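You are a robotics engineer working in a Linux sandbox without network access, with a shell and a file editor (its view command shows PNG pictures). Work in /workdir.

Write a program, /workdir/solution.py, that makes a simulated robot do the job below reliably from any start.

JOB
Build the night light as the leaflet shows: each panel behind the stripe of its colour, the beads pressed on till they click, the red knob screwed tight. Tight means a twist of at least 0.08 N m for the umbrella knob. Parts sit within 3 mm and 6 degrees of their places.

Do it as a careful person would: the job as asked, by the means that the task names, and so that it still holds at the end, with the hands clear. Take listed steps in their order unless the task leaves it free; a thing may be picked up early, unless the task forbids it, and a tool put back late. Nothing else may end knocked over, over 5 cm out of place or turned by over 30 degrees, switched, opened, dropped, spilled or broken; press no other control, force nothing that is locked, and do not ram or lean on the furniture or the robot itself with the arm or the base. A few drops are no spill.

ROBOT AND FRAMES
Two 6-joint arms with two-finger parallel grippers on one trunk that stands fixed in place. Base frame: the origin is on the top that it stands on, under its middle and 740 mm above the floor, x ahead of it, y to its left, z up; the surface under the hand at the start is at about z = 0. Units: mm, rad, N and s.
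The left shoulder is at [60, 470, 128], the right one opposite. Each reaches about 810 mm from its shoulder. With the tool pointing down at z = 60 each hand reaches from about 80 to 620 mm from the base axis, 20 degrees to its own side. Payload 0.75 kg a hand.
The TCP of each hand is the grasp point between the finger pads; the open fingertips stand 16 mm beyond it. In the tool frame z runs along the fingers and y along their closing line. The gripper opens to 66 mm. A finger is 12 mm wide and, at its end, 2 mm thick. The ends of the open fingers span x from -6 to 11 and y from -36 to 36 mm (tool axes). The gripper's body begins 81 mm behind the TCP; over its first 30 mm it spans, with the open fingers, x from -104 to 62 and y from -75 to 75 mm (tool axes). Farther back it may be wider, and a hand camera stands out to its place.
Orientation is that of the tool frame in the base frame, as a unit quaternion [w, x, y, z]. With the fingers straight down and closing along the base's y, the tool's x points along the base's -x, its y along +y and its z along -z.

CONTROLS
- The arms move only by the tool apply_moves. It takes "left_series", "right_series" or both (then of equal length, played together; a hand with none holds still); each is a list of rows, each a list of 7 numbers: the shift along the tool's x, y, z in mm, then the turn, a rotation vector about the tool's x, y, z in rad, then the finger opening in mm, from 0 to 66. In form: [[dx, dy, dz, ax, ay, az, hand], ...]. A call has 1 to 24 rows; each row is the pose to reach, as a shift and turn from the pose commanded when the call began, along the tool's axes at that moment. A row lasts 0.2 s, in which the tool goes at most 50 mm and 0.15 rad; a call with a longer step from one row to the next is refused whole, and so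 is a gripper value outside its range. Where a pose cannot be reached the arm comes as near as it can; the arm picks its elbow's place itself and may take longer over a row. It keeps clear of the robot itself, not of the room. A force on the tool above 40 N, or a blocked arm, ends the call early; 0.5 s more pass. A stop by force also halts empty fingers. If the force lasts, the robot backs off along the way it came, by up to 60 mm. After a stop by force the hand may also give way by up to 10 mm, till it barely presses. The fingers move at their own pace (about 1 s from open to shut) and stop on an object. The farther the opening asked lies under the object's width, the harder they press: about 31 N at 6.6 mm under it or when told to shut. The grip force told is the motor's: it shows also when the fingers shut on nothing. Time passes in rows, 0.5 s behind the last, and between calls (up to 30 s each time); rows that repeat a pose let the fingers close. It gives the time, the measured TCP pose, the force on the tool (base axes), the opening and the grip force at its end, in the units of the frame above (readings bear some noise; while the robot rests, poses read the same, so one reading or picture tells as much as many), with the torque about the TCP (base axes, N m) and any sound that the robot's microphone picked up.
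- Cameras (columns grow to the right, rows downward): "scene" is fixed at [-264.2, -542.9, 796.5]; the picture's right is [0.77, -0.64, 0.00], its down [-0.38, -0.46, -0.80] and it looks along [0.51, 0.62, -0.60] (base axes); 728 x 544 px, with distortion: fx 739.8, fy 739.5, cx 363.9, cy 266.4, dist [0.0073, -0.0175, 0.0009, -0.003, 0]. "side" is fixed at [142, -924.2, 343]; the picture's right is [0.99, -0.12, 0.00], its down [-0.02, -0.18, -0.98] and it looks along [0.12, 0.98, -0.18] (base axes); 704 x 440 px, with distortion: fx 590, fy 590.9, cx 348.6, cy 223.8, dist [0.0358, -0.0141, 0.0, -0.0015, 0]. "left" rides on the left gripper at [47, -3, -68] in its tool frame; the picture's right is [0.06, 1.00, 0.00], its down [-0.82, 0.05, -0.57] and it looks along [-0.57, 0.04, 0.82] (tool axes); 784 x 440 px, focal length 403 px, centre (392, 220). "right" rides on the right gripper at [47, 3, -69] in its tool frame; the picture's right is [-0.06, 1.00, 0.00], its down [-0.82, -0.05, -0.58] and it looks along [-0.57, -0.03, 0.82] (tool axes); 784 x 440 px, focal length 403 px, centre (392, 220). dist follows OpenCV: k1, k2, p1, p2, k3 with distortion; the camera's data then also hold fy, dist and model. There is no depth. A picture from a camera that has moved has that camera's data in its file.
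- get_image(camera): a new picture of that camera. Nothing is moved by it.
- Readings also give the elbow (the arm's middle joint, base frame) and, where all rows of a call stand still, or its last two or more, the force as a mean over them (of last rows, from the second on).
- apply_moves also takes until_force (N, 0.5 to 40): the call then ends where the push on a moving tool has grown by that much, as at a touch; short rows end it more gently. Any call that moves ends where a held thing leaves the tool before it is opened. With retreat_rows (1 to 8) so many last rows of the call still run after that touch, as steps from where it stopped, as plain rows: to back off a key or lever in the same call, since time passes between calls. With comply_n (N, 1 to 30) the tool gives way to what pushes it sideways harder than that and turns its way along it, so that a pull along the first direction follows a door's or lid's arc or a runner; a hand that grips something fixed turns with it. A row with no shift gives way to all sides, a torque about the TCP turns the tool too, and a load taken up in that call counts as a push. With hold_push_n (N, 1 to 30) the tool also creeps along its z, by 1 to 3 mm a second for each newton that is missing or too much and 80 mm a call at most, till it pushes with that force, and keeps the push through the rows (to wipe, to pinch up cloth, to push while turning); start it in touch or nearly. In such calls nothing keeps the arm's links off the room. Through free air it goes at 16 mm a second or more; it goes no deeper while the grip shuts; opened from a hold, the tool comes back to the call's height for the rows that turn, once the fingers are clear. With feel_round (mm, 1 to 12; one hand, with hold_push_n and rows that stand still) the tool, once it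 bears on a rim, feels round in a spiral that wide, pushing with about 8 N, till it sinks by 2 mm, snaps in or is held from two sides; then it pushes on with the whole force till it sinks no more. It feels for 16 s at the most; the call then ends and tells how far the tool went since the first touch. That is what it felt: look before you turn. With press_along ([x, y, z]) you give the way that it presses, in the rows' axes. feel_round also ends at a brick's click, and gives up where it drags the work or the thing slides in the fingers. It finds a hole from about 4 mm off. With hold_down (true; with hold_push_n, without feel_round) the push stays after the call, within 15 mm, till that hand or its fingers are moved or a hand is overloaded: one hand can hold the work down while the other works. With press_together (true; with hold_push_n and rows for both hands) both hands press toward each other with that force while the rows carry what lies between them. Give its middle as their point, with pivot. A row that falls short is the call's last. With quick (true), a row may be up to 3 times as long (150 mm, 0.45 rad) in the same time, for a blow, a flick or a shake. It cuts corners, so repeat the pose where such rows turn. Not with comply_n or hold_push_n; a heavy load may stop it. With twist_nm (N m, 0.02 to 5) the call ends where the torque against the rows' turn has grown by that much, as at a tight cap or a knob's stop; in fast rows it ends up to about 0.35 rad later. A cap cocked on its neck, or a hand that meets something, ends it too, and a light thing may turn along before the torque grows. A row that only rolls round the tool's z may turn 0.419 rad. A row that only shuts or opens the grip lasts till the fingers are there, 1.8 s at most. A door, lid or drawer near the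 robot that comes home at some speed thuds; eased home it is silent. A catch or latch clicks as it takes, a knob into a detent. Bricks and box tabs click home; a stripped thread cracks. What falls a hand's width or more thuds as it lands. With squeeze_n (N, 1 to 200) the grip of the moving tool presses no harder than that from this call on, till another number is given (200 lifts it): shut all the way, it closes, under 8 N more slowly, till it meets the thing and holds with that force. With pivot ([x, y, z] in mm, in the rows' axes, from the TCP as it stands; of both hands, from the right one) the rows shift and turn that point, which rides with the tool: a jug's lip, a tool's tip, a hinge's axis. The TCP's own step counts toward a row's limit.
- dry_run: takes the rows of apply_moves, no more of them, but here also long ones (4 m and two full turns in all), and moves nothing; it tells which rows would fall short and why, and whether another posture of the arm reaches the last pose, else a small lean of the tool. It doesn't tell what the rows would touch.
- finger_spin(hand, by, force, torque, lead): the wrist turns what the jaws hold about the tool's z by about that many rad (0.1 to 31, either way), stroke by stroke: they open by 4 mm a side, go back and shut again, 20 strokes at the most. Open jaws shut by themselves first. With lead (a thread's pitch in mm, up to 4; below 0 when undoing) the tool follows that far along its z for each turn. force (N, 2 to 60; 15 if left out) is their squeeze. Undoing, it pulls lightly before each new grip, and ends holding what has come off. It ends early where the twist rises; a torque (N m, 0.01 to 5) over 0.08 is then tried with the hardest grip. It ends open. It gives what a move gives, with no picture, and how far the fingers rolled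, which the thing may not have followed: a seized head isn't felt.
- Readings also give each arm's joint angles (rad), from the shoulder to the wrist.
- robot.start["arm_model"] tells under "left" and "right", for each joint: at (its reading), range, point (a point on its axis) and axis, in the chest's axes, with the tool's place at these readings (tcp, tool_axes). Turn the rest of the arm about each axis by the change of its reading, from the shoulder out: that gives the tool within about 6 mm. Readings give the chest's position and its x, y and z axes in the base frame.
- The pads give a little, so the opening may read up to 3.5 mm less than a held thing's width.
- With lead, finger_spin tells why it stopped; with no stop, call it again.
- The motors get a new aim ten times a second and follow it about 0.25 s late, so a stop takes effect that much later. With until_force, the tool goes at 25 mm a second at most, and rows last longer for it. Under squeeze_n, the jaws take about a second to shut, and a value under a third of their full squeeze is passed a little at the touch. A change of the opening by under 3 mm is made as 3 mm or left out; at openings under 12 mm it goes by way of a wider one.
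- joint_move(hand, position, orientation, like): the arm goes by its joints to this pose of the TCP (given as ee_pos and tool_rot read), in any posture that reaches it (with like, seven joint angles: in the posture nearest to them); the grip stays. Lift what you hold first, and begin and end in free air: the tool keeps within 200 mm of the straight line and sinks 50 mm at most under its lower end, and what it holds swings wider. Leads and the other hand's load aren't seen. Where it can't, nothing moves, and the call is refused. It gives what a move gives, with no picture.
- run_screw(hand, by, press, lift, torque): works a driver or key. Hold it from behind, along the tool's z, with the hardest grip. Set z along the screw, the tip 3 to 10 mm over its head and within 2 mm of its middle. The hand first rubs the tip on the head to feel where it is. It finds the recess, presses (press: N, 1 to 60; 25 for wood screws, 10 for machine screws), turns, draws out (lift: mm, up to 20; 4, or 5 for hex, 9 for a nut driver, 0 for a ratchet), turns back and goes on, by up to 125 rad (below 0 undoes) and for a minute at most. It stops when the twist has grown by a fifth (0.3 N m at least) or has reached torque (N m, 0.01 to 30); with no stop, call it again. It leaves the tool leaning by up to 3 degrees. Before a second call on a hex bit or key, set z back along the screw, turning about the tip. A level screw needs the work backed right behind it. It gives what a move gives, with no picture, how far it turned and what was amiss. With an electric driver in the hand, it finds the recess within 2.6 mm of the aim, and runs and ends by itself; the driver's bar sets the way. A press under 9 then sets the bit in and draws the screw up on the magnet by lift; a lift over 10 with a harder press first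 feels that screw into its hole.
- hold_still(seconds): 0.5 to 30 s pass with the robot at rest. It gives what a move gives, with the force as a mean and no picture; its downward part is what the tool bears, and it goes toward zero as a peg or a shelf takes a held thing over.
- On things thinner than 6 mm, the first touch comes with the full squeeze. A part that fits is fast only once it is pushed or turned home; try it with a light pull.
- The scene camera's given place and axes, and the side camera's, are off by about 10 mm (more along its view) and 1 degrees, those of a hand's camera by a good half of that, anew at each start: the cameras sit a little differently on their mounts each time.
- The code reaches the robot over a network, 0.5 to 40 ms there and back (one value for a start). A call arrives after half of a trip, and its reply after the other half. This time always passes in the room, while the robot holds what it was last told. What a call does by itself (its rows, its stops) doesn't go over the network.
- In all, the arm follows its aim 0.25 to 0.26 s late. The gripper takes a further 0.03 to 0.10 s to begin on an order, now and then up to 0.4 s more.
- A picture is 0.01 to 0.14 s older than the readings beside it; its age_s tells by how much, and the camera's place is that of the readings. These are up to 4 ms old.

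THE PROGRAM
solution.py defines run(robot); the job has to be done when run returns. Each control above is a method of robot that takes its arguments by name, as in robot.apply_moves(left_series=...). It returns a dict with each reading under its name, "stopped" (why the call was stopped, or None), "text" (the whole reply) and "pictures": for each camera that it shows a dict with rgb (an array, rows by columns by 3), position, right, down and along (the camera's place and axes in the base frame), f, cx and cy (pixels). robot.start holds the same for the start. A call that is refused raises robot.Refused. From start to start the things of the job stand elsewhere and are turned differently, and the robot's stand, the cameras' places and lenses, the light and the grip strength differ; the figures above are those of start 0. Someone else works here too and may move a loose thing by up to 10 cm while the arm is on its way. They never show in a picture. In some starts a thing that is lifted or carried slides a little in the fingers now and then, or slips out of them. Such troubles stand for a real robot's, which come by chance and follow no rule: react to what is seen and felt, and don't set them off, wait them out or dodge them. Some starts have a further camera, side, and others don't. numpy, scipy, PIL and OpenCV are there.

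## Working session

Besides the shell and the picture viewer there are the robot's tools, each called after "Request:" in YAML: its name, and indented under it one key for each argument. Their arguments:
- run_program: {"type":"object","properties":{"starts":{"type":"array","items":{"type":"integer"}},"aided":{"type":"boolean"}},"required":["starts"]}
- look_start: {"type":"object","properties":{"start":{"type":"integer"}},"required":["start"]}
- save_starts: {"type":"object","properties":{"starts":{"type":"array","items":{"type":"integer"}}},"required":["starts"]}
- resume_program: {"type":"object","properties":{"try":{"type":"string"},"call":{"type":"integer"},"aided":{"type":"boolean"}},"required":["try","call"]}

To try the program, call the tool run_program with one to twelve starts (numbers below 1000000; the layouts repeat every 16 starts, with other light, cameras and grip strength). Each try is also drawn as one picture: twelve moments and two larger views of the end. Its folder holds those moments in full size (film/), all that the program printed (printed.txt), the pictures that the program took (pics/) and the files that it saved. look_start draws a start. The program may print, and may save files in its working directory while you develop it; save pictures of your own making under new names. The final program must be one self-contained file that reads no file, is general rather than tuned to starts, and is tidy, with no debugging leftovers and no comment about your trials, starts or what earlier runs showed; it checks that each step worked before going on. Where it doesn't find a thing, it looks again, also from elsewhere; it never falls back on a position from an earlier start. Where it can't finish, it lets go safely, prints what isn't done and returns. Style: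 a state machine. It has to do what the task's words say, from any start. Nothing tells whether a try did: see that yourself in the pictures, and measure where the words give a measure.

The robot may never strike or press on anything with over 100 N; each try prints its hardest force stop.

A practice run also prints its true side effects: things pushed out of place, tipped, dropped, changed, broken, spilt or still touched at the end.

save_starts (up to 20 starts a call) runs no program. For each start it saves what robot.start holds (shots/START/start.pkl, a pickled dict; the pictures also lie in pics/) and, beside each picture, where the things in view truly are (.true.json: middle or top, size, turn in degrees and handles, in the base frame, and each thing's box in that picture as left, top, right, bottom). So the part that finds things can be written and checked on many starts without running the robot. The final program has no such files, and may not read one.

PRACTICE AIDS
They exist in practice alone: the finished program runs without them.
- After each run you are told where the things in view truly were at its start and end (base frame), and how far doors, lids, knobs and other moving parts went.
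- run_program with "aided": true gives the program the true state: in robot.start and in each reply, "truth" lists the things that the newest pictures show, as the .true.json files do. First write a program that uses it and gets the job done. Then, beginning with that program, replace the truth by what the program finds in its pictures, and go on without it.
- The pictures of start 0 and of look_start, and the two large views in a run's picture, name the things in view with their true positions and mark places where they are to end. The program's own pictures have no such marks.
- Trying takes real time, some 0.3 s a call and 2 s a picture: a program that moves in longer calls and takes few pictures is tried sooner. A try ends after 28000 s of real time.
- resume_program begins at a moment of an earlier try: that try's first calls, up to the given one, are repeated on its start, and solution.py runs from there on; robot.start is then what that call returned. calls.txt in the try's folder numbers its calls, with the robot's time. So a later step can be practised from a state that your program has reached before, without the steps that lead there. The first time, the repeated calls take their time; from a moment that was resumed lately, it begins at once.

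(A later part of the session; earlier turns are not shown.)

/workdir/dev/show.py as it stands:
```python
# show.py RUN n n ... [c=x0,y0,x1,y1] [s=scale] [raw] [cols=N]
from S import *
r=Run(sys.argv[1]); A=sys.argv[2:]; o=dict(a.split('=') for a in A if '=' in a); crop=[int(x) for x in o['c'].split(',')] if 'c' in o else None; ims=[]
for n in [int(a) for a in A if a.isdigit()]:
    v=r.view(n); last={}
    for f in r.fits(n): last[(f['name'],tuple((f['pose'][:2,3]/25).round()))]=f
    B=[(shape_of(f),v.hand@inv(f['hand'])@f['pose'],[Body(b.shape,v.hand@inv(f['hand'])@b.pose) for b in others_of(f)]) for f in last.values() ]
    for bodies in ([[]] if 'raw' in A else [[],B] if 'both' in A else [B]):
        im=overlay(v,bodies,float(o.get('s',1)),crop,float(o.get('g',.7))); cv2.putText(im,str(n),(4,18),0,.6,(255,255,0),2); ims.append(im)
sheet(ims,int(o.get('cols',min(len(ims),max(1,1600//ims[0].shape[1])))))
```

Request:
run_program:
  starts: [39,40,41,42,43,44]

```text
start 39: the program ran to its end; ended at 745 s after 608 calls; force stops 0; side effects: none; picture: runs/022_start39/film.png
truly, at the start (base frame, mm): battery light middle [125.0, 131.0, 21.0], turned -89.0 degrees; corner post middle [222.0, 315.0, 64.0], turned -90.0 degrees; corner post middle [274.0, 315.0, 64.0], turned -90.0 degrees; corner post middle [326.0, 315.0, 64.0], turned -90.0 degrees; corner post middle [378.0, 315.0, 64.0], turned -90.0 degrees; side panel middle [321.0, 410.0, 48.0], turned -90.0 degrees; side panel middle [237.0, 410.0, 48.0], turned -90.0 degrees; side panel middle [363.0, 410.0, 48.0], turned -90.0 degrees; side panel middle [279.0, 410.0, 48.0], turned -90.0 degrees; roof plate middle [446.0, -35.0, 15.0], turned -154.0 degrees; cap bead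 middle [188.0, 392.0, 9.0], turned 152.0 degrees; cap bead middle [149.0, 198.0, 9.0], turned -128.0 degrees; cap bead middle [159.0, 254.0, 9.0], turned -93.0 degrees; cap bead middle [268.0, 15.0, 9.0], turned -110.0 degrees; umbrella knob middle [130.0, 54.0, 18.0], turned -81.0 degrees; paint case middle [310.0, -445.0, 26.0], turned -90.0 degrees
truly, at the end (base frame, mm): battery light middle [300.0, 186.0, 26.0], turned -59.0 degrees; corner post middle [342.0, 228.0, 66.0], turned -89.0 degrees; corner post middle [258.0, 228.0, 66.0], turned -91.0 degrees; corner post middle [258.0, 144.0, 66.0], turned -90.0 degrees; corner post middle [342.0, 144.0, 66.0], turned -90.0 degrees; side panel middle [342.0, 186.0, 63.0], turned -90.0 degrees; side panel middle [301.0, 227.0, 63.0], turned 0.0 degrees; side panel middle [301.0, 144.0, 63.0], turned 0.0 degrees; side panel middle [258.0, 186.0, 63.0], turned -90.0 degrees; roof plate middle [300.0, 186.0, 123.0], turned -180.0 degrees; cap bead middle [258.0, 228.0, 123.0], turned 139.0 degrees; cap bead middle [258.0, 144.0, 123.0], turned -113.0 degrees; cap bead middle [342.0, 144.0, 123.0], turned -4.0 degrees; cap bead middle [342.0, 228.0, 123.0], turned -70.0 degrees; umbrella knob middle [304.0, 280.0, 20.0], turned -104.0 degrees; paint case middle [310.0, -445.0, 26.0], turned -90.0 degrees
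knob, inspect: the part is not in its seat
knob, seek: the part is nowhere to be seen
knob, seek: the part is nowhere to be seen
Not done: knob
left 1 calls 608 sim 745.1 real 830

start 40: the program ran to its end; ended at 440 s after 375 calls; force stops 0; side effects: none; picture: runs/022_start40/film.png
truly, at the start (base frame, mm): battery light middle [153.0, 63.0, 21.0], turned -114.0 degrees; corner post middle [222.0, 315.0, 64.0], turned -90.0 degrees; corner post middle [274.0, 315.0, 64.0], turned -90.0 degrees; corner post middle [326.0, 315.0, 64.0], turned -90.0 degrees; corner post middle [378.0, 315.0, 64.0], turned -90.0 degrees; side panel middle [321.0, 410.0, 48.0], turned -90.0 degrees; side panel middle [237.0, 410.0, 48.0], turned -90.0 degrees; side panel middle [363.0, 410.0, 48.0], turned -90.0 degrees; side panel middle [279.0, 410.0, 48.0], turned -90.0 degrees; roof plate middle [470.0, -54.0, 15.0], turned -176.0 degrees; cap bead middle [86.0, 279.0, 9.0], turned 115.0 degrees; cap bead middle [162.0, 242.0, 9.0], turned -73.0 degrees; cap bead middle [162.0, 176.0, 9.0], turned -123.0 degrees; cap bead middle [263.0, 10.0, 9.0], turned 86.0 degrees; umbrella knob middle [217.0, -48.0, 18.0], turned -70.0 degrees; paint case middle [310.0, -445.0, 26.0], turned -90.0 degrees
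truly, at the end (base frame, mm): battery light middle [299.0, 185.0, 26.0], turned -84.0 degrees; corner post middle [341.0, 227.0, 66.0], turned -90.0 degrees; corner post middle [257.0, 227.0, 66.0], turned -91.0 degrees; corner post middle [257.0, 143.0, 66.0], turned -90.0 degrees; corner post middle [342.0, 143.0, 66.0], turned -90.0 degrees; side panel middle [342.0, 185.0, 63.0], turned 90.0 degrees; side panel middle [300.0, 227.0, 63.0], turned 0.0 degrees; side panel middle [299.0, 143.0, 63.0], turned -1.0 degrees; side panel middle [257.0, 185.0, 63.0], turned -90.0 degrees; roof plate middle [299.0, 185.0, 123.0], turned -180.0 degrees; cap bead middle [88.0, 271.0, 9.0], turned 116.0 degrees; cap bead middle [162.0, 242.0, 9.0], turned -73.0 degrees; cap bead middle [162.0, 176.0, 9.0], turned -123.0 degrees; cap bead middle [325.0, 237.0, 122.0], turned 47.0 degrees; umbrella knob middle [217.0, -48.0, 18.0], turned -70.0 degrees; paint case middle [310.0, -445.0, 26.0], turned -90.0 degrees
bead, inspect: the part is not in its seat
bead, bring: there is no free way
bead, bring: there is no free way
bead, bring: there is no free way
bead, bring: there is no free way
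bead, bring: there is no free way
bead, bring: there is no free way
bead, bring: there is no free way
Not done: bead, bead, bead, bead, knob
bead, give_up: the move was stopped (stopped in row 4 (left hand): the arm was blocked (upper arm on something outside); the commanded pose is now the measured one)
left 5 calls 375 sim 439.9 real 588

start 41: the program ran to its end; ended at 588 s after 450 calls; force stops 0; side effects: none; picture: runs/022_start41/film.png
truly, at the start (base frame, mm): battery light middle [232.0, 54.0, 21.0], turned -83.0 degrees; corner post middle [222.0, 315.0, 64.0], turned -90.0 degrees; corner post middle [274.0, 315.0, 64.0], turned -90.0 degrees; corner post middle [326.0, 315.0, 64.0], turned -90.0 degrees; corner post middle [378.0, 315.0, 64.0], turned -90.0 degrees; side panel middle [321.0, 410.0, 48.0], turned -90.0 degrees; side panel middle [237.0, 410.0, 48.0], turned -90.0 degrees; side panel middle [363.0, 410.0, 48.0], turned -90.0 degrees; side panel middle [279.0, 410.0, 48.0], turned -90.0 degrees; roof plate middle [376.0, -70.0, 15.0], turned 37.0 degrees; cap bead middle [110.0, 193.0, 9.0], turned 155.0 degrees; cap bead middle [167.0, 225.0, 9.0], turned -86.0 degrees; cap bead middle [198.0, 262.0, 9.0], turned -104.0 degrees; cap bead middle [185.0, 110.0, 9.0], turned -64.0 degrees; umbrella knob middle [141.0, 42.0, 18.0], turned -126.0 degrees; long divider middle [300.0, -188.0, 14.0], turned 0.0 degrees
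truly, at the end (base frame, mm): battery light middle [299.0, 186.0, 26.0], turned -53.0 degrees; corner post middle [341.0, 228.0, 66.0], turned -90.0 degrees; corner post middle [257.0, 228.0, 66.0], turned -90.0 degrees; corner post middle [257.0, 144.0, 66.0], turned -90.0 degrees; corner post middle [341.0, 144.0, 66.0], turned -89.0 degrees; side panel middle [342.0, 185.0, 63.0], turned 90.0 degrees; side panel middle [299.0, 228.0, 63.0], turned 0.0 degrees; side panel middle [299.0, 143.0, 63.0], turned 0.0 degrees; side panel middle [257.0, 186.0, 63.0], turned 90.0 degrees; roof plate middle [299.0, 186.0, 123.0], turned 90.0 degrees; cap bead middle [341.0, 228.0, 123.0], turned -175.0 degrees; cap bead middle [257.0, 228.0, 123.0], turned -11.0 degrees; cap bead middle [198.0, 262.0, 9.0], turned -104.0 degrees; cap bead middle [257.0, 144.0, 123.0], turned -20.0 degrees; umbrella knob middle [141.0, 42.0, 18.0], turned -126.0 degrees; paint case middle [310.0, -445.0, 26.0], turned -90.0 degrees
bead, approach: there is no free way
bead, approach: there is no free way
bead, approach: there is no free way
bead, approach: there is no free way
bead, approach: there is no free way
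bead, approach: there is no free way
bead, approach: there is no free way
bead, approach: there is no free way
Not done: bead, knob
left 2 calls 450 sim 588.0 real 713

start 42: the program ran to its end; ended at 683 s after 502 calls; force stops 0; side effects: none; picture: runs/022_start42/film.png
truly, at the start (base frame, mm): battery light middle [124.0, 168.0, 21.0], turned -108.0 degrees; corner post middle [222.0, 315.0, 64.0], turned -90.0 degrees; corner post middle [274.0, 315.0, 64.0], turned -90.0 degrees; corner post middle [326.0, 315.0, 64.0], turned -90.0 degrees; corner post middle [378.0, 315.0, 64.0], turned -90.0 degrees; side panel middle [321.0, 410.0, 48.0], turned -90.0 degrees; side panel middle [237.0, 410.0, 48.0], turned -90.0 degrees; side panel middle [363.0, 410.0, 48.0], turned -90.0 degrees; side panel middle [279.0, 410.0, 48.0], turned -90.0 degrees; roof plate middle [360.0, -44.0, 15.0], turned -160.0 degrees; cap bead middle [115.0, 260.0, 9.0], turned -126.0 degrees; cap bead middle [173.0, 252.0, 9.0], turned -101.0 degrees; cap bead middle [137.0, 222.0, 9.0], turned 76.0 degrees; cap bead middle [170.0, 90.0, 9.0], turned -79.0 degrees; umbrella knob middle [211.0, -13.0, 18.0], turned -95.0 degrees; paint case middle [310.0, -445.0, 26.0], turned -90.0 degrees
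truly, at the end (base frame, mm): battery light middle [300.0, 186.0, 26.0], turned -82.0 degrees; corner post middle [343.0, 226.0, 66.0], turned -91.0 degrees; corner post middle [259.0, 228.0, 66.0], turned -91.0 degrees; corner post middle [257.0, 144.0, 66.0], turned -90.0 degrees; corner post middle [341.0, 142.0, 66.0], turned -90.0 degrees; side panel middle [342.0, 185.0, 63.0], turned -91.0 degrees; side panel middle [301.0, 227.0, 63.0], turned 178.0 degrees; side panel middle [299.0, 143.0, 63.0], turned -1.0 degrees; side panel middle [258.0, 186.0, 63.0], turned -92.0 degrees; roof plate middle [299.0, 185.0, 123.0], turned 179.0 degrees; cap bead middle [343.0, 226.0, 123.0], turned -96.0 degrees; cap bead middle [341.0, 142.0, 123.0], turned -13.0 degrees; cap bead middle [259.0, 228.0, 123.0], turned 106.0 degrees; cap bead middle [257.0, 144.0, 123.0], turned -46.0 degrees; umbrella knob middle [299.0, 185.0, 147.0], turned -60.0 degrees; paint case middle [310.0, -445.0, 26.0], turned -90.0 degrees
The night light is built.
left 0 calls 502 sim 683.2 real 798

start 43: the program ran to its end; ended at 440 s after 386 calls; force stops 0; side effects: none; picture: runs/022_start43/film.png
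truly, at the start (base frame, mm): battery light middle [137.0, 110.0, 21.0], turned -60.0 degrees; corner post middle [222.0, 315.0, 64.0], turned -90.0 degrees; corner post middle [274.0, 315.0, 64.0], turned -90.0 degrees; corner post middle [326.0, 315.0, 64.0], turned -90.0 degrees; corner post middle [378.0, 315.0, 64.0], turned -90.0 degrees; side panel middle [321.0, 410.0, 48.0], turned -90.0 degrees; side panel middle [237.0, 410.0, 48.0], turned -90.0 degrees; side panel middle [363.0, 410.0, 48.0], turned -90.0 degrees; side panel middle [279.0, 410.0, 48.0], turned -90.0 degrees; roof plate middle [345.0, -11.0, 15.0], turned -16.0 degrees; cap bead middle [156.0, 245.0, 9.0], turned -54.0 degrees; cap bead middle [196.0, 246.0, 9.0], turned -70.0 degrees; cap bead middle [153.0, 181.0, 9.0], turned 96.0 degrees; cap bead middle [208.0, 81.0, 9.0], turned -88.0 degrees; umbrella knob middle [226.0, 28.0, 18.0], turned -80.0 degrees; paint case middle [310.0, -445.0, 26.0], turned -90.0 degrees
truly, at the end (base frame, mm): battery light middle [299.0, 185.0, 30.0], turned -13.0 degrees; corner post middle [341.0, 226.0, 73.0], turned -90.0 degrees; corner post middle [197.0, 229.0, 18.0], turned -91.0 degrees; corner post middle [196.0, 139.0, 18.0], turned -86.0 degrees; corner post middle [341.0, 139.0, 74.0], turned -90.0 degrees; side panel middle [341.0, 184.0, 70.0], turned 90.0 degrees; side panel middle [297.0, 226.0, 67.0], turned 0.0 degrees; side panel middle [429.0, 378.0, 2.0], turned -169.0 degrees; side panel middle [201.0, 186.0, 18.0], turned -92.0 degrees; roof plate middle [345.0, -11.0, 15.0], turned -16.0 degrees; cap bead middle [110.0, 300.0, 8.0], turned 32.0 degrees; cap bead middle [196.0, 246.0, 9.0], turned -70.0 degrees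; cap bead middle [149.0, 181.0, 9.0], turned 95.0 degrees; cap bead middle [208.0, 81.0, 9.0], turned -88.0 degrees; umbrella knob middle [226.0, 28.0, 18.0], turned -80.0 degrees; paint case middle [310.0, -445.0, 26.0], turned -90.0 degrees
pink panel, insert: the part does not go in
pink panel, bring: the seat cannot be reached
pink panel, bring: the seat cannot be reached
pink panel, bring: the seat cannot be reached
pink panel, bring: the seat cannot be reached
pink panel, bring: the seat cannot be reached
pink panel, bring: the seat cannot be reached
pink panel, bring: the seat cannot be reached
Not done: pink panel, roof, bead, bead, bead, bead, knob
left 7 calls 386 sim 439.6 real 583

start 44: the program ran to its end; ended at 809 s after 727 calls; force stops 8, the hardest at 47 N; side effects: none; picture: runs/022_start44/film.png
truly, at the start (base frame, mm): battery light middle [130.0, 139.0, 21.0], turned -65.0 degrees; corner post middle [222.0, 315.0, 64.0], turned -90.0 degrees; corner post middle [274.0, 315.0, 64.0], turned -90.0 degrees; corner post middle [326.0, 315.0, 64.0], turned -90.0 degrees; corner post middle [378.0, 315.0, 64.0], turned -90.0 degrees; side panel middle [321.0, 410.0, 48.0], turned -90.0 degrees; side panel middle [237.0, 410.0, 48.0], turned -90.0 degrees; side panel middle [363.0, 410.0, 48.0], turned -90.0 degrees; side panel middle [279.0, 410.0, 48.0], turned -90.0 degrees; roof plate middle [348.0, -31.0, 15.0], turned -23.0 degrees; cap bead middle [124.0, 215.0, 9.0], turned -75.0 degrees; cap bead middle [197.0, 207.0, 9.0], turned -105.0 degrees; cap bead middle [189.0, 73.0, 9.0], turned -101.0 degrees; cap bead middle [217.0, 25.0, 9.0], turned -102.0 degrees; umbrella knob middle [155.0, -12.0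, 18.0], turned -116.0 degrees; night light base middle [300.0, 185.0, 9.0], turned -90.0 degrees
truly, at the end (base frame, mm): battery light middle [300.0, 184.0, 26.0], turned -34.0 degrees; corner post middle [343.0, 226.0, 66.0], turned -91.0 degrees; corner post middle [258.0, 226.0, 66.0], turned -91.0 degrees; corner post middle [258.0, 142.0, 66.0], turned -91.0 degrees; corner post middle [342.0, 142.0, 66.0], turned -90.0 degrees; side panel middle [342.0, 184.0, 63.0], turned 90.0 degrees; side panel middle [300.0, 226.0, 63.0], turned -180.0 degrees; side panel middle [300.0, 142.0, 63.0], turned 0.0 degrees; side panel middle [259.0, 184.0, 63.0], turned -90.0 degrees; roof plate middle [300.0, 185.0, 123.0], turned 0.0 degrees; cap bead middle [260.0, 154.0, 123.0], turned -61.0 degrees; cap bead middle [255.0, 238.0, 123.0], turned -75.0 degrees; cap bead middle [337.0, 242.0, 123.0], turned -41.0 degrees; cap bead middle [335.0, 269.0, 8.0], turned 114.0 degrees; umbrella knob middle [155.0, -12.0, 18.0], turned -116.0 degrees; leaflet middle [611.0, 363.0, 133.0], turned -106.0 degrees
bead, inspect: the part is not in its seat
bead, inspect: the part does not sit right
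bead, choose: the part cannot be reached
bead, approach: the move was stopped (stopped in row 21 (left hand): the force on the tool passed its limit at 42 N (the readings are from after the stop); the commanded pose is now the measured one)
bead, approach: the move was stopped (stopped in row 7 (left hand): the force on the tool passed its limit at 47 N (the readings are from after the stop); the commanded pose is now the measured one)
bead, approach: the move was stopped (stopped in row 7 (left hand): the force on the tool passed its limit at 42 N (the readings are from after the stop); the commanded pose is now the measured one)
bead, approach: the move was stopped (stopped in row 7 (left hand): the force on the tool passed its limit at 41 N (the readings are from after the stop); the commanded pose is now the measured one)
bead, approach: the move was stopped (stopped in row 7 (left hand): the force on the tool passed its limit at 40 N (the readings are from after the stop); the commanded pose is now the measured one)
bead, approach: the move was stopped (stopped in row 7 (left hand): the force on the tool passed its limit at 43 N (the readings are from after the stop); the commanded pose is now the measured one)
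bead, approach: the move was stopped (stopped in row 7 (left hand): the force on the tool passed its limit at 40 N (the readings are from after the stop); the commanded pose is now the measured one)
bead, approach: the move was stopped (stopped in row 6 (left hand): the force on the tool passed its limit at 40 N (the readings are from after the stop); the commanded pose is now the measured one)
Not done: bead, knob
left 2 calls 727 sim 808.9 real 987
```

```bash
cd /workdir && n=$(grep -n "pink panel 3" runs/022_start43/trace.txt | head -1 | cut -d: -f1); sed -n "$n,\$p" runs/022_start43/trace.txt | grep -v "fit#.*check_load" | cut -c1-220 | head -120
```

```text
== 263 t=292 real=405 choose pink panel 3
== 263 t=292 real=405 approach pink panel 3
  move#264 travel x3 to [362.6 419.4 115. ] err [-1.07 -0.56  0.36 -0.16 -0.13 -0.08] F [-0.2 -0.2  2.7] gap 22.8
    fit#266 locate pink panel v1 s0.97 n68 [-0.06 -0.3  -0.16  0.17 -0.07  0.47]
== 266 t=297 real=409 take pink panel 3
  move#267 take x1 to [363.2 419.2  89.8] err [ 0.33  0.25  0.23 -0.11  0.1  -0.16] F [ 1.2 -0.6  2.5] gap 22.8
    fit#268 refit pink panel v1 s0.93 n76 [-0.11  0.1   0.14  0.04 -0.04  0.02]
  move#269 take x1 to [363.2 419.1  83.1] err [ 0.45  0.56  0.27 -0.14  0.01 -0.08] F [0.5 0.6 2.8] gap 22.8
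    fit#270 refit pink panel v1 s0.90 n78 [0.16 0.05 0.34 0.   0.   0.03]
  move#273 get_clear x1 to [363.8 419.5 104.2] err [ 0.19  0.01 -0.09  0.01 -0.2  -0.03] F [ 0.6 -0.1 -4.6] gap 2.8
== 274 t=301 real=415 bring pink panel 3
  move#275 travel x3 to [283.1 142.5 222.4] err [-0.64  0.84  0.29  0.07  0.22 -0.14] F [-3.3  4.6 -1.5] gap 2.8 off [ -0.97   0.91 121.23]
    fit#277 review other v1 s0.73 n220 [-0.06  0.07  0.07 -0.01 -0.06 -0.32]
== 277 t=309 real=421 line_up pink panel 3
  move#278 line_up x1 to [283.  141.9 198.5] err [0.67 0.59 0.11 0.06 0.01 0.08] F [-0.3 -0.3  1.1] gap 2.8 off [ 0.66  0.7  98.11]
  move#279 line_up x1 to [283.  141.9 193. ] err [ 0.8   0.67 -1.09  0.06  0.01  0.1 ] F [ 0.6 -0.3  2.6] gap 2.8 off [ 0.8   0.79 91.4 ]
    fit#280 review other v1 s0.80 n210 [ 0.11  0.64  0.46  0.78 -0.18  0.29]
  move#281 line_up x1 to [283.2 140.6 198.3] err [ 0.93  1.08 -1.15  0.07 -0.07 -0.21] F [-3.3  4.8 -3.7] gap 2.8 off [ 1.03  1.13 96.87]
  move#282 line_up x1 to [283.2 140.6 192.8] err [ 0.94 -0.32  0.65 -0.05 -0.07 -0.2 ] F [0.  0.2 3.1] gap 2.8 off [ 1.04 -0.44 93.17]
    fit#283 review other v1 s0.61 n181 [-0.09  0.21 -0.14  0.12 -0.14 -0.15]
  move#284 line_up x1 to [283.  141.8 198.2] err [ 0.03 -0.26  1.27 -0.02 -0.03 -0.11] F [ 1.4 -0.9 -2.8] gap 2.8 off [ 0.07 -0.31 99.28]
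  move#285 line_up x1 to [283.  141.8 192.7] err [-0.54 -0.47 -0.13  0.1   0.19 -0.09] F [ 0.2 -1.4  2.2] gap 2.8 off [-0.82 -0.34 92.32]
    fit#286 review other v1 s0.64 n232 [ 0.01 -0.19  0.35  0.02 -0.1  -0.17]
  move#287 line_up x1 to [282.5 141.9 199.9] err [-1.35 -0.93  0.02 -0.04  0.04  0.14] F [-3.5  3.8 -2.3] gap 2.8 off [-1.4  -0.95 98.01]
  move#288 line_up x1 to [282.5 141.9 194.4] err [-1.01 -0.45 -1.48 -0.04  0.04  0.16] F [ 0.4 -0.5  2.5] gap 2.8 off [-1.07 -0.47 91.01]
    fit#289 review other v1 s0.61 n229 [ 0.06 -0.16 -0.11  0.01 -0.07 -0.03]
== 289 t=317 real=435 insert pink panel 3
  move#290 lower_to x1 to [282.6 141.8 186.6] err [-1.05  0.06 -0.03  0.03  0.02  0.23] F [0.6 0.2 1.8] gap 2.8 off [-1.08  0.17 84.96]
    fit#291 review other v1 s0.54 n249 [ 0.03  0.08  0.04 -0.13 -0.01 -0.09]
  move#292 lower_to x1 to [282.5 141.8 171.8] err [ 6.13  0.96 10.32 -1.49 -1.12  0.79] F [ 4.7 -2.2 19.2] gap 2.9 off [ 7.81 -1.03 80.68]
    fit#293 review other v1 s0.72 n163 [-0.15 -0.17  0.3  -0.09 -0.23 -0.06]
  move#294 lower_to7 x1 to [278.9 143.  169.4] err [ 4.97  2.03 -5.15  0.26  0.44  0.6 ] F [ 4.4 -3.1  9.9] gap 2.9 off [ 4.35  2.59 64.7 ]
    fit#295 review other v1 s0.37 n230 [-0.58  0.84  1.03  0.13  0.04  0.17]
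  move#296 insert x1 to [283.7 144.7 188.8] err [ 1.6   1.28 -1.02 -0.17 -0.38  0.35] F [ 0.8 -0.8 -3.3] gap 2.8 off [-3.35  3.65 97.04]
== 296 t=323 real=447 line_up pink panel 3
  move#297 line_up x1 to [270.4 143.1 184.2] err [ 0.14  1.03  4.14 -0.4  -0.15 -0.21] F [ 2.6 -5.5  5.9] gap 2.8 off [  0.31   0.45 102.23]
  move#298 line_up x1 to [270.4 143.1 178.7] err [ 2.47  0.04  9.22 -0.99 -0.95 -0.28] F [ 0.8 -0.5 15.4] gap 2.8 off [  3.6   -1.28 102.22]
    fit#299 review other v1 s0.71 n86 [-0.67  0.05  0.28 -0.04 -0.02 -0.18]
== 299 t=326 real=451 insert pink panel 3
  move#300 lower_to x1 to [271.7 141.9 171.2] err [ 6.62 -0.18 15.4  -1.67 -1.75 -0.41] F [ 1.4 -1.8 24.7] gap 2.9 off [  8.69  -2.38 101.32]
    fit#301 review other v1 s0.79 n71 [ 0.21  0.09 -0.01  0.    0.03  0.06]
  !! 302 apply_moves None 
  move#302 lower_to7 x1 to [272.  142.  159.2] err [13.21  0.5  21.09 -2.29 -2.57  0.35] F [ 5.2 -1.7 33. ] gap 3.1 off [ 15.75  -1.58 107.5 ]
    fit#303 review other v1 s0.72 n79 [0.93 0.02 0.29 0.06 0.02 0.03]
  move#304 insert x1 to [285.5 142.4 173.1] err [ -0.7    2.04 -12.16   1.65   0.92   0.34] F [ 2.4 -2.6 -0.8] gap 2.8 off [13.72  3.27 85.28]
== 304 t=331 real=460 line_up pink panel 3
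  move#305 line_up x1 to [276.6 140.9 176.2] err [ 2.04  0.99  0.13  0.07 -0.36  0.3 ] F [-0.2  4.7 -2.1] gap 2.8 off [ 2.42  1.19 98.28]
  move#306 line_up x1 to [276.6 140.9 170.7] err [ 2.17  1.38  0.64 -0.21 -0.13  0.74] F [ 2.6 -1.8  5.2] gap 2.8 off [ 2.33  1.47 93.2 ]
    fit#307 review other v1 s0.69 n52 [-0.7  -0.11 -0.01 -0.05 -0.   -0.09]
  move#308 line_up x1 to [267.9 141.3 176.1] err [-0.74  0.23  1.28 -0.52  0.2   0.18] F [ 2.7 -5.5  3.3] gap 2.8 off [-0.95 -0.22 99.19]
  move#309 line_up x1 to [267.9 141.3 170.6] err [ 1.52 -0.53  5.08 -0.44 -0.53 -0.15] F [-0.1  1.  11.1] gap 2.8 off [ 2.08 -1.08 97.88]
    fit#310 review other v1 s0.73 n107 [ 0.43  0.01  0.41  0.06  0.   -0.2 ]
  move#311 line_up x1 to [268.  140.7 176.3] err [ 0.75 -0.39 -0.16 -0.02 -0.15  0.36] F [-0.9  5.1 -1.1] gap 2.8 off [ 0.92 -0.21 97.92]
  move#312 line_up x1 to [268.  140.7 170.8] err [ 2.39 -1.59  4.34 -0.41 -0.37  0.01] F [ 1.5 -2.2 10.7] gap 2.8 off [ 2.79 -2.01 97.05]
    fit#313 review other v1 s0.79 n100 [ 0.67  0.09  0.52  0.06 -0.   -0.07]
  move#314 line_up x1 to [267.5 140.8 176.4] err [ 0.91  1.18 -0.95 -0.01  0.    0.39] F [ 3.1 -5.9  0.7] gap 2.8 off [ 0.92  1.38 97.05]
  move#315 line_up x1 to [267.5 140.8 170.9] err [ 2.87  0.8   3.74 -0.2  -0.6   0.09] F [ 1.3 -2.5 11.5] gap 2.8 off [ 3.5   0.64 96.57]
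    fit#316 review other v1 s0.76 n84 [ 0.61  0.14  0.32  0.01 -0.   -0.04]
== 316 t=340 real=477 insert pink panel 3
  move#317 lower_to x1 to [267.6 141.1 163.8] err [ 5.92 -0.28  9.55 -0.74 -1.35 -0.28] F [ 1.7 -0.8 15.7] gap 2.8 off [ 7.35 -1.23 95.32]
    fit#318 review other v1 s0.76 n98 [ 0.77  0.15  0.26  0.06  0.03 -0.15]
  move#319 lower_to7 x1 to [267.2 141.4 162.6] err [ 2.13  3.11 -3.85  0.51  0.08  0.65] F [ 2.2 -0.5  7.9] gap 2.8 off [ 2.06  4.   81.1 ]
    fit#320 review other v1 s0.25 n57 [-0.08  0.24  0.06 -0.01 -0.   -0.07]
  move#321 lower_to x1 to [259.7 142.3 141.6] err [ 4.47  0.86  5.55 -0.67 -0.59  0.58] F [ 2.9 -1.8 11.9] gap 2.8 off [ 5.05  0.62 75.98]
    fit#322 review other v1 s0.37 n117 [-1.13 -0.01  0.21  0.01 -0.04  0.58]
  !! 323 apply_moves stopped in row 18 (left hand): the force on the tool changed by as much as was asked; the commanded pose now lies on the row's line, as far along as the tool got stopped in row 18 (left hand): the fo
  move#323 lower_to x1 to [251.  143.   71.8] err [13.95 -2.71 32.41 -0.45 -1.06 -0.35] F [-0.8  0.1  2.3] gap 2.8 off [14.94 -3.44 32.33]
    fit#324 review other v1 s0.27 n79 [-0.4   0.05  0.18  0.03  0.    0.02]
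  !! 325 apply_moves None 
  move#325 lower_to7 x1 to [250.3 142.9  72.6] err [14.34 -2.22 30.81 -1.26  0.48  0.22] F [0.8 0.2 2.6] gap 2.8 off [13.89 -3.28 29.48]
    fit#326 review other v1 s0.35 n74 [ 0.7  -0.11 -0.21 -0.23  0.04  0.18]
  move#327 insert x1 to [265.4 140.4 172. ] err [12.75 -3.64 37.09 -1.85 -0.4  -0.08] F [-0.6 -1.1 -3.4] gap 2.8 off [ 26.45 -10.07 135.59]
== 327 t=355 real=507 line_up pink panel 3
  move#328 line_up x1 to [251.2 143.3 171.3] err [13.67 -0.9  34.51 -1.87 -0.23  0.29] F [ 0.2 -0.4  2. ] gap 2.8 off [ 13.91  -2.48 132.82]
  move#329 line_up x1 to [251.2 143.3 165.8] err [12.92 -1.47 34.43 -1.81 -0.08 -0.05] F [ 0.  -0.4  2.5] gap 2.8 off [ 12.99  -3.28 127.11]
    fit#330 review other v1 s0.00 n0 [ 0.  0.  0.  0.  0. -0.]
  move#331 line_up x1 to [253.6 143.  171.3] err [13.72 -0.53 33.95 -1.75  0.02 -0.01] F [ 1.5 -1.1  1.7] gap 2.8 off [ 13.71  -2.24 132.03]
  move#332 line_up x1 to [253.6 143.  165.8] err [13.29  0.02 34.79 -1.91 -0.51  0.03] F [-0.3  0.4  1.5] gap 2.8 off [ 13.79  -1.81 127.81]
    fit#333 review other v1 s0.00 n0 [ 0.  0.  0.  0.  0. -0.]
  move#334 line_up x1 to [253.7 142.9 171.3] err [13.13 -2.15 35.47 -1.81 -0.43  0.03] F [ 0.2 -0.5  1.6] gap 2.8 off [ 13.55  -3.88 133.91]
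  move#335 line_up x1 to [253.7 142.9 165.8] err [13.28 -1.62 34.6  -1.81 -0.34  0.05] F [ 0.4 -0.9  2.4] gap 2.8 off [ 13.61  -3.34 127.48]
    fit#336 review other v1 s0.00 n0 [ 0.  0.  0.  0.  0. -0.]
  move#337 line_up x1 to [253.9 142.9 171.3] err [13.58 -1.02 34.5  -1.86 -0.36  0.12] F [-0.1 -1.3  1.7] gap 2.8 off [ 13.93  -2.73 132.89]
  move#338 line_up x1 to [253.9 142.9 165.8] err [13.62 -2.1  35.23 -2.06 -0.37  0.02] F [-0.6  0.4  2.3] gap 2.8 off [ 13.98  -4.09 128.14]
    fit#339 review other v1 s0.00 n0 [ 0.  0.  0.  0.  0. -0.]
== 339 t=377 real=526 insert pink panel 3
  !! 340 apply_moves None 
  move#340 lower_to x1 to [254.1 142.9 158.3] err [14.11 -2.83 34.8  -1.98 -0.38 -0.34] F [ 0.6 -0.6  1.1] gap 2.8 off [ 14.46  -5.02 120.21]
    fit#341 review other v1 s0.00 n0 [ 0.  0.  0.  0.  0. -0.]
  !! 342 apply_moves None 
  move#342 lower_to7 x1 to [254.3 142.8 158.3] err [11.6  -1.5  28.11 -1.51  0.48 -0.17] F [-0.1 -0.3  1.5] gap 2.8 off [ 11.12  -3.11 112.8 ]
    fit#343 review other v1 s0.00 n0 [ 0.  0.  0.  0.  0. -0.]
  move#344 insert x1 to [266.9 141.2 171.8] err [11.4  -0.17 26.07 -0.09 -0.03 -0.22] F [-0.7 -0.4 -1.9] gap 2.8 off [ 24.23  -4.32 124.1 ]
== 344 t=386 real=534 line_up pink panel 3
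  move#345 line_up x1 to [253.3 143.5 171.3] err [13.29 -1.65 34.82 -1.99 -0.35 -0.12] F [-0.4 -0.3  1.7] gap 2.8 off [ 13.62  -3.68 133.21]
  move#346 line_up x1 to [253.3 143.5 165.8] err [13.15 -2.2  31.96 -1.52 -0.37 -0.22] F [ 0.5  2.8 -0.2] gap 2.8 off [ 13.49  -3.86 124.83]
    fit#347 review other v1 s0.00 n0 [ 0.  0.  0.  0.  0. -0.]
  move#348 line_up x1 to [253.6 143.5 171.3] err [13.37 -1.25 34.25 -1.95 -0.3  -0.2 ] F [ 1.4 -1.2  1.3] gap 2.8 off [ 13.65  -3.3  132.6 ]
  move#349 line_up x1 to [253.6 143.5 165.8] err [14.1  -1.24 34.97 -2.05 -0.06 -0.24] F [-0.2 -1.1  3. ] gap 2.8 off [ 14.15  -3.42 127.64]
    fit#350 review other v1 s0.00 n0 [ 0.  0.  0.  0.  0. -0.]
  move#351 line_up x1 to [253.7 143.5 171.3] err [11.88 -1.23 34.45 -1.95 -0.35 -0.2 ] F [ 0.6 -0.3  2.9] gap 2.8 off [ 12.21  -3.28 132.83]
  move#352 line_up x1 to [253.7 143.5 165.8] err [13.43 -3.3  34.27 -1.85 -0.42 -0.14] F [ 0.8 -0.5  2.2] gap 2.8 off [ 13.83  -5.2  127.21]
    fit#353 review other v1 s0.00 n0 [ 0.  0.  0.  0.  0. -0.]
  move#354 line_up x1 to [253.9 143.5 171.2] err [14.14 -1.32 34.37 -1.95 -0.31 -0.2 ] F [-0.2 -0.9  2.3] gap 2.8 off [ 14.43  -3.38 132.72]
  move#355 line_up x1 to [253.9 143.5 165.7] err [14.09 -0.7  35.   -1.9  -0.32 -0.29] F [-0.4 -0.7  2.9] gap 2.8 off [ 14.38  -2.77 127.86]
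    fit#356 review other v1 s0.00 n0 [ 0.  0.  0.  0.  0. -0.]
== 356 t=408 real=553 insert pink panel 3
  !! 357 apply_moves None 
  move#357 lower_to x1 to [254.1 143.5 158.2] err [14.36 -1.56 35.53 -1.86 -0.3  -0.11] F [-0.8 -0.2  3. ] gap 2.8 off [ 14.64  -3.46 120.87]
    fit#358 review other v1 s0.00 n0 [ 0.  0.  0.  0.  0. -0.]
  !! 359 apply_moves None 
  move#359 lower_to7 x1 to [254.3 143.6 158.2] err [12.54 -1.18 29.77 -1.66  0.58 -0.19] F [ 1.  -0.2  2.1] gap 2.8 off [ 11.96  -2.95 114.41]
    fit#360 review other v1 s0.80 n5 [-0.09 -0.12 -0.06  0.01 -0.   -0.01]
  >> pink panel, insert: the part does not go in
== 360 t=416 real=560 recover pink panel 3
  move#362 get_clear x1 to [266.9 142.4 197.8] err [13.59 -3.78 36.13 -1.95 -0.43 -0.71] F [ 0.3 -1.7 -3.2] gap 2.8
== 363 t=418 real=562 bring pink panel 3
  >> pink panel, bring: the seat cannot be reached
== 363 t=418 real=562 recover pink panel 3
  move#365 get_clear x1 to [280.2 138.6 244.8] err [12.88 -2.64 37.94 -1.86 -0.39 -0.67] F [ 0.7 -0.7 -4.2] gap 2.8
```

View /workdir/runs/022_start43/film.png

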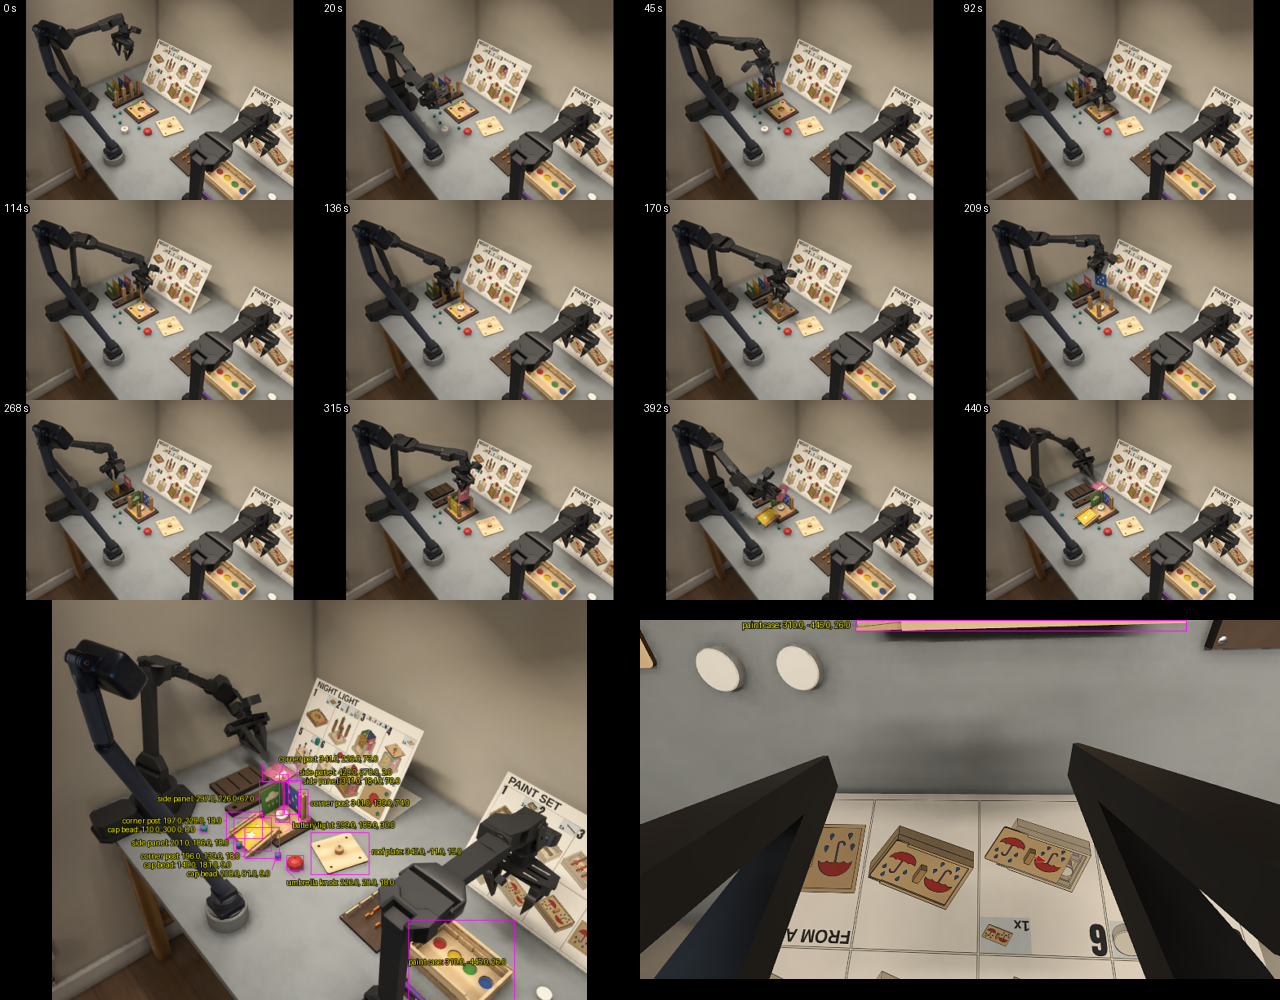

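```bash
cd /workdir/dev && grep "fit#2[6-9][0-9] " ../runs/022_start43/trace.txt | grep -v "locate\|refit" | cut -c1-150; python3 show.py 022_start43 277 286 289 291 293 295 cols=2 s=1.2
```

```text
    fit#263 review other v1 s0.74 n493 [-0.09  0.45  1.   -0.11 -0.18  0.24]
    fit#272 check_load pink panel v1 s0.62 n69 [ 0.03  0.06  0.05  0.13  0.06 -0.01]
    fit#272 check_load pink panel v1 s0.93 n72 [-2.33 -0.57  3.43  1.71 -2.67  0.  ]
    fit#274 check_load pink panel v1 s0.45 n94 [ 0.02 -0.09 -0.   -0.02 -0.01  0.13]
    fit#274 check_load pink panel v1 s0.69 n99 [-0.64 -0.38  1.01  0.28 -0.84 -0.04]
    fit#277 check_load pink panel v1 s0.72 n99 [ 0.04  0.04  0.05 -0.01  0.05 -0.06]
    fit#277 check_load pink panel v1 s0.66 n96 [ 0.02  0.16  0.16 -0.09  0.09  0.1 ]
    fit#277 check_load pink panel v2 s0.70 n198 [-0.   -0.    0.08 -0.    0.01 -0.05]
    fit#277 review other v1 s0.73 n220 [-0.06  0.07  0.07 -0.01 -0.06 -0.32]
    fit#280 check_load pink panel v1 s0.70 n99 [ 0.04  0.03  0.03 -0.    0.04 -0.03]
    fit#280 check_load pink panel v1 s0.66 n97 [ 0.5   0.29 -0.7  -0.1   0.69  0.29]
    fit#280 check_load pink panel v3 s0.69 n294 [ 0.01  0.02  0.04 -0.01  0.04  0.  ]
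    fit#280 review other v1 s0.80 n210 [ 0.11  0.64  0.46  0.78 -0.18  0.29]
    fit#283 check_load pink panel v1 s0.70 n99 [ 0.04  0.04  0.03 -0.04  0.02  0.01]
    fit#283 check_load pink panel v1 s0.67 n97 [ 0.05  0.14  0.03 -0.1   0.04  0.14]
    fit#283 check_load pink panel v4 s0.67 n392 [ 0.03  0.04 -0.   -0.03  0.03  0.04]
    fit#283 review other v1 s0.61 n181 [-0.09  0.21 -0.14  0.12 -0.14 -0.15]
    fit#286 check_load pink panel v1 s0.62 n99 [-0.    0.03  0.   -0.02 -0.    0.  ]
    fit#286 check_load pink panel v1 s0.73 n95 [-0.71 -0.08  1.15 -0.08 -0.96 -0.1 ]
    fit#286 review other v1 s0.64 n232 [ 0.01 -0.19  0.35  0.02 -0.1  -0.17]
    fit#289 check_load pink panel v1 s0.76 n93 [ 0.01  0.01  0.02 -0.01  0.01 -0.  ]
    fit#289 check_load pink panel v1 s0.84 n92 [-0.03 -0.01  0.1  -0.07 -0.02 -0.03]
    fit#289 review other v1 s0.61 n229 [ 0.06 -0.16 -0.11  0.01 -0.07 -0.03]
    fit#291 check_load pink panel v1 s0.78 n90 [-0.01  0.   -0.01  0.03 -0.02  0.02]
    fit#291 check_load pink panel v1 s0.82 n92 [-0.42 -0.11  0.68  0.03 -0.61 -0.1 ]
    fit#291 check_load pink panel v2 s0.82 n182 [-0.17 -0.05  0.27  0.02 -0.25 -0.04]
    fit#291 review other v1 s0.54 n249 [ 0.03  0.08  0.04 -0.13 -0.01 -0.09]
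    fit#293 check_load pink panel v1 s0.32 n84 [-0.04  0.09 -0.   -0.05 -0.03 -0.  ]
    fit#293 check_load pink panel v1 s0.49 n90 [ 0.63  0.2  -2.83 -0.08  0.92  0.93]
    fit#293 check_load pink panel v1 s0.54 n96 [-0.49 -0.31  0.74 -0.73  0.21  0.22]
    fit#293 review other v1 s0.72 n163 [-0.15 -0.17  0.3  -0.09 -0.23 -0.06]
    fit#295 check_load pink panel v1 s0.24 n85 [ 0.01  0.01 -0.01 -0.07 -0.03  0.03]
    fit#295 check_load pink panel v1 s0.31 n78 [-1.41  0.91 -0.83 -0.84 -1.87 -0.08]
    fit#295 check_load pink panel v1 s0.42 n83 [-0.06  0.24 -0.13 -0.28  0.77  0.21]
    fit#295 review other v1 s0.37 n230 [-0.58  0.84  1.03  0.13  0.04  0.17]
    fit#299 check_load pink panel v1 s0.26 n96 [-0.   -0.02 -0.01  0.01 -0.02 -0.01]
    fit#299 check_load pink panel v1 s0.34 n87 [ 0.92 -0.03 -0.24  0.18  2.44 -0.36]
    fit#299 check_load pink panel v1 s0.32 n97 [ 0.74  0.19 -0.64 -0.51  0.39 -0.1 ]
    fit#299 review other v1 s0.71 n86 [-0.67  0.05  0.28 -0.04 -0.02 -0.18]
```

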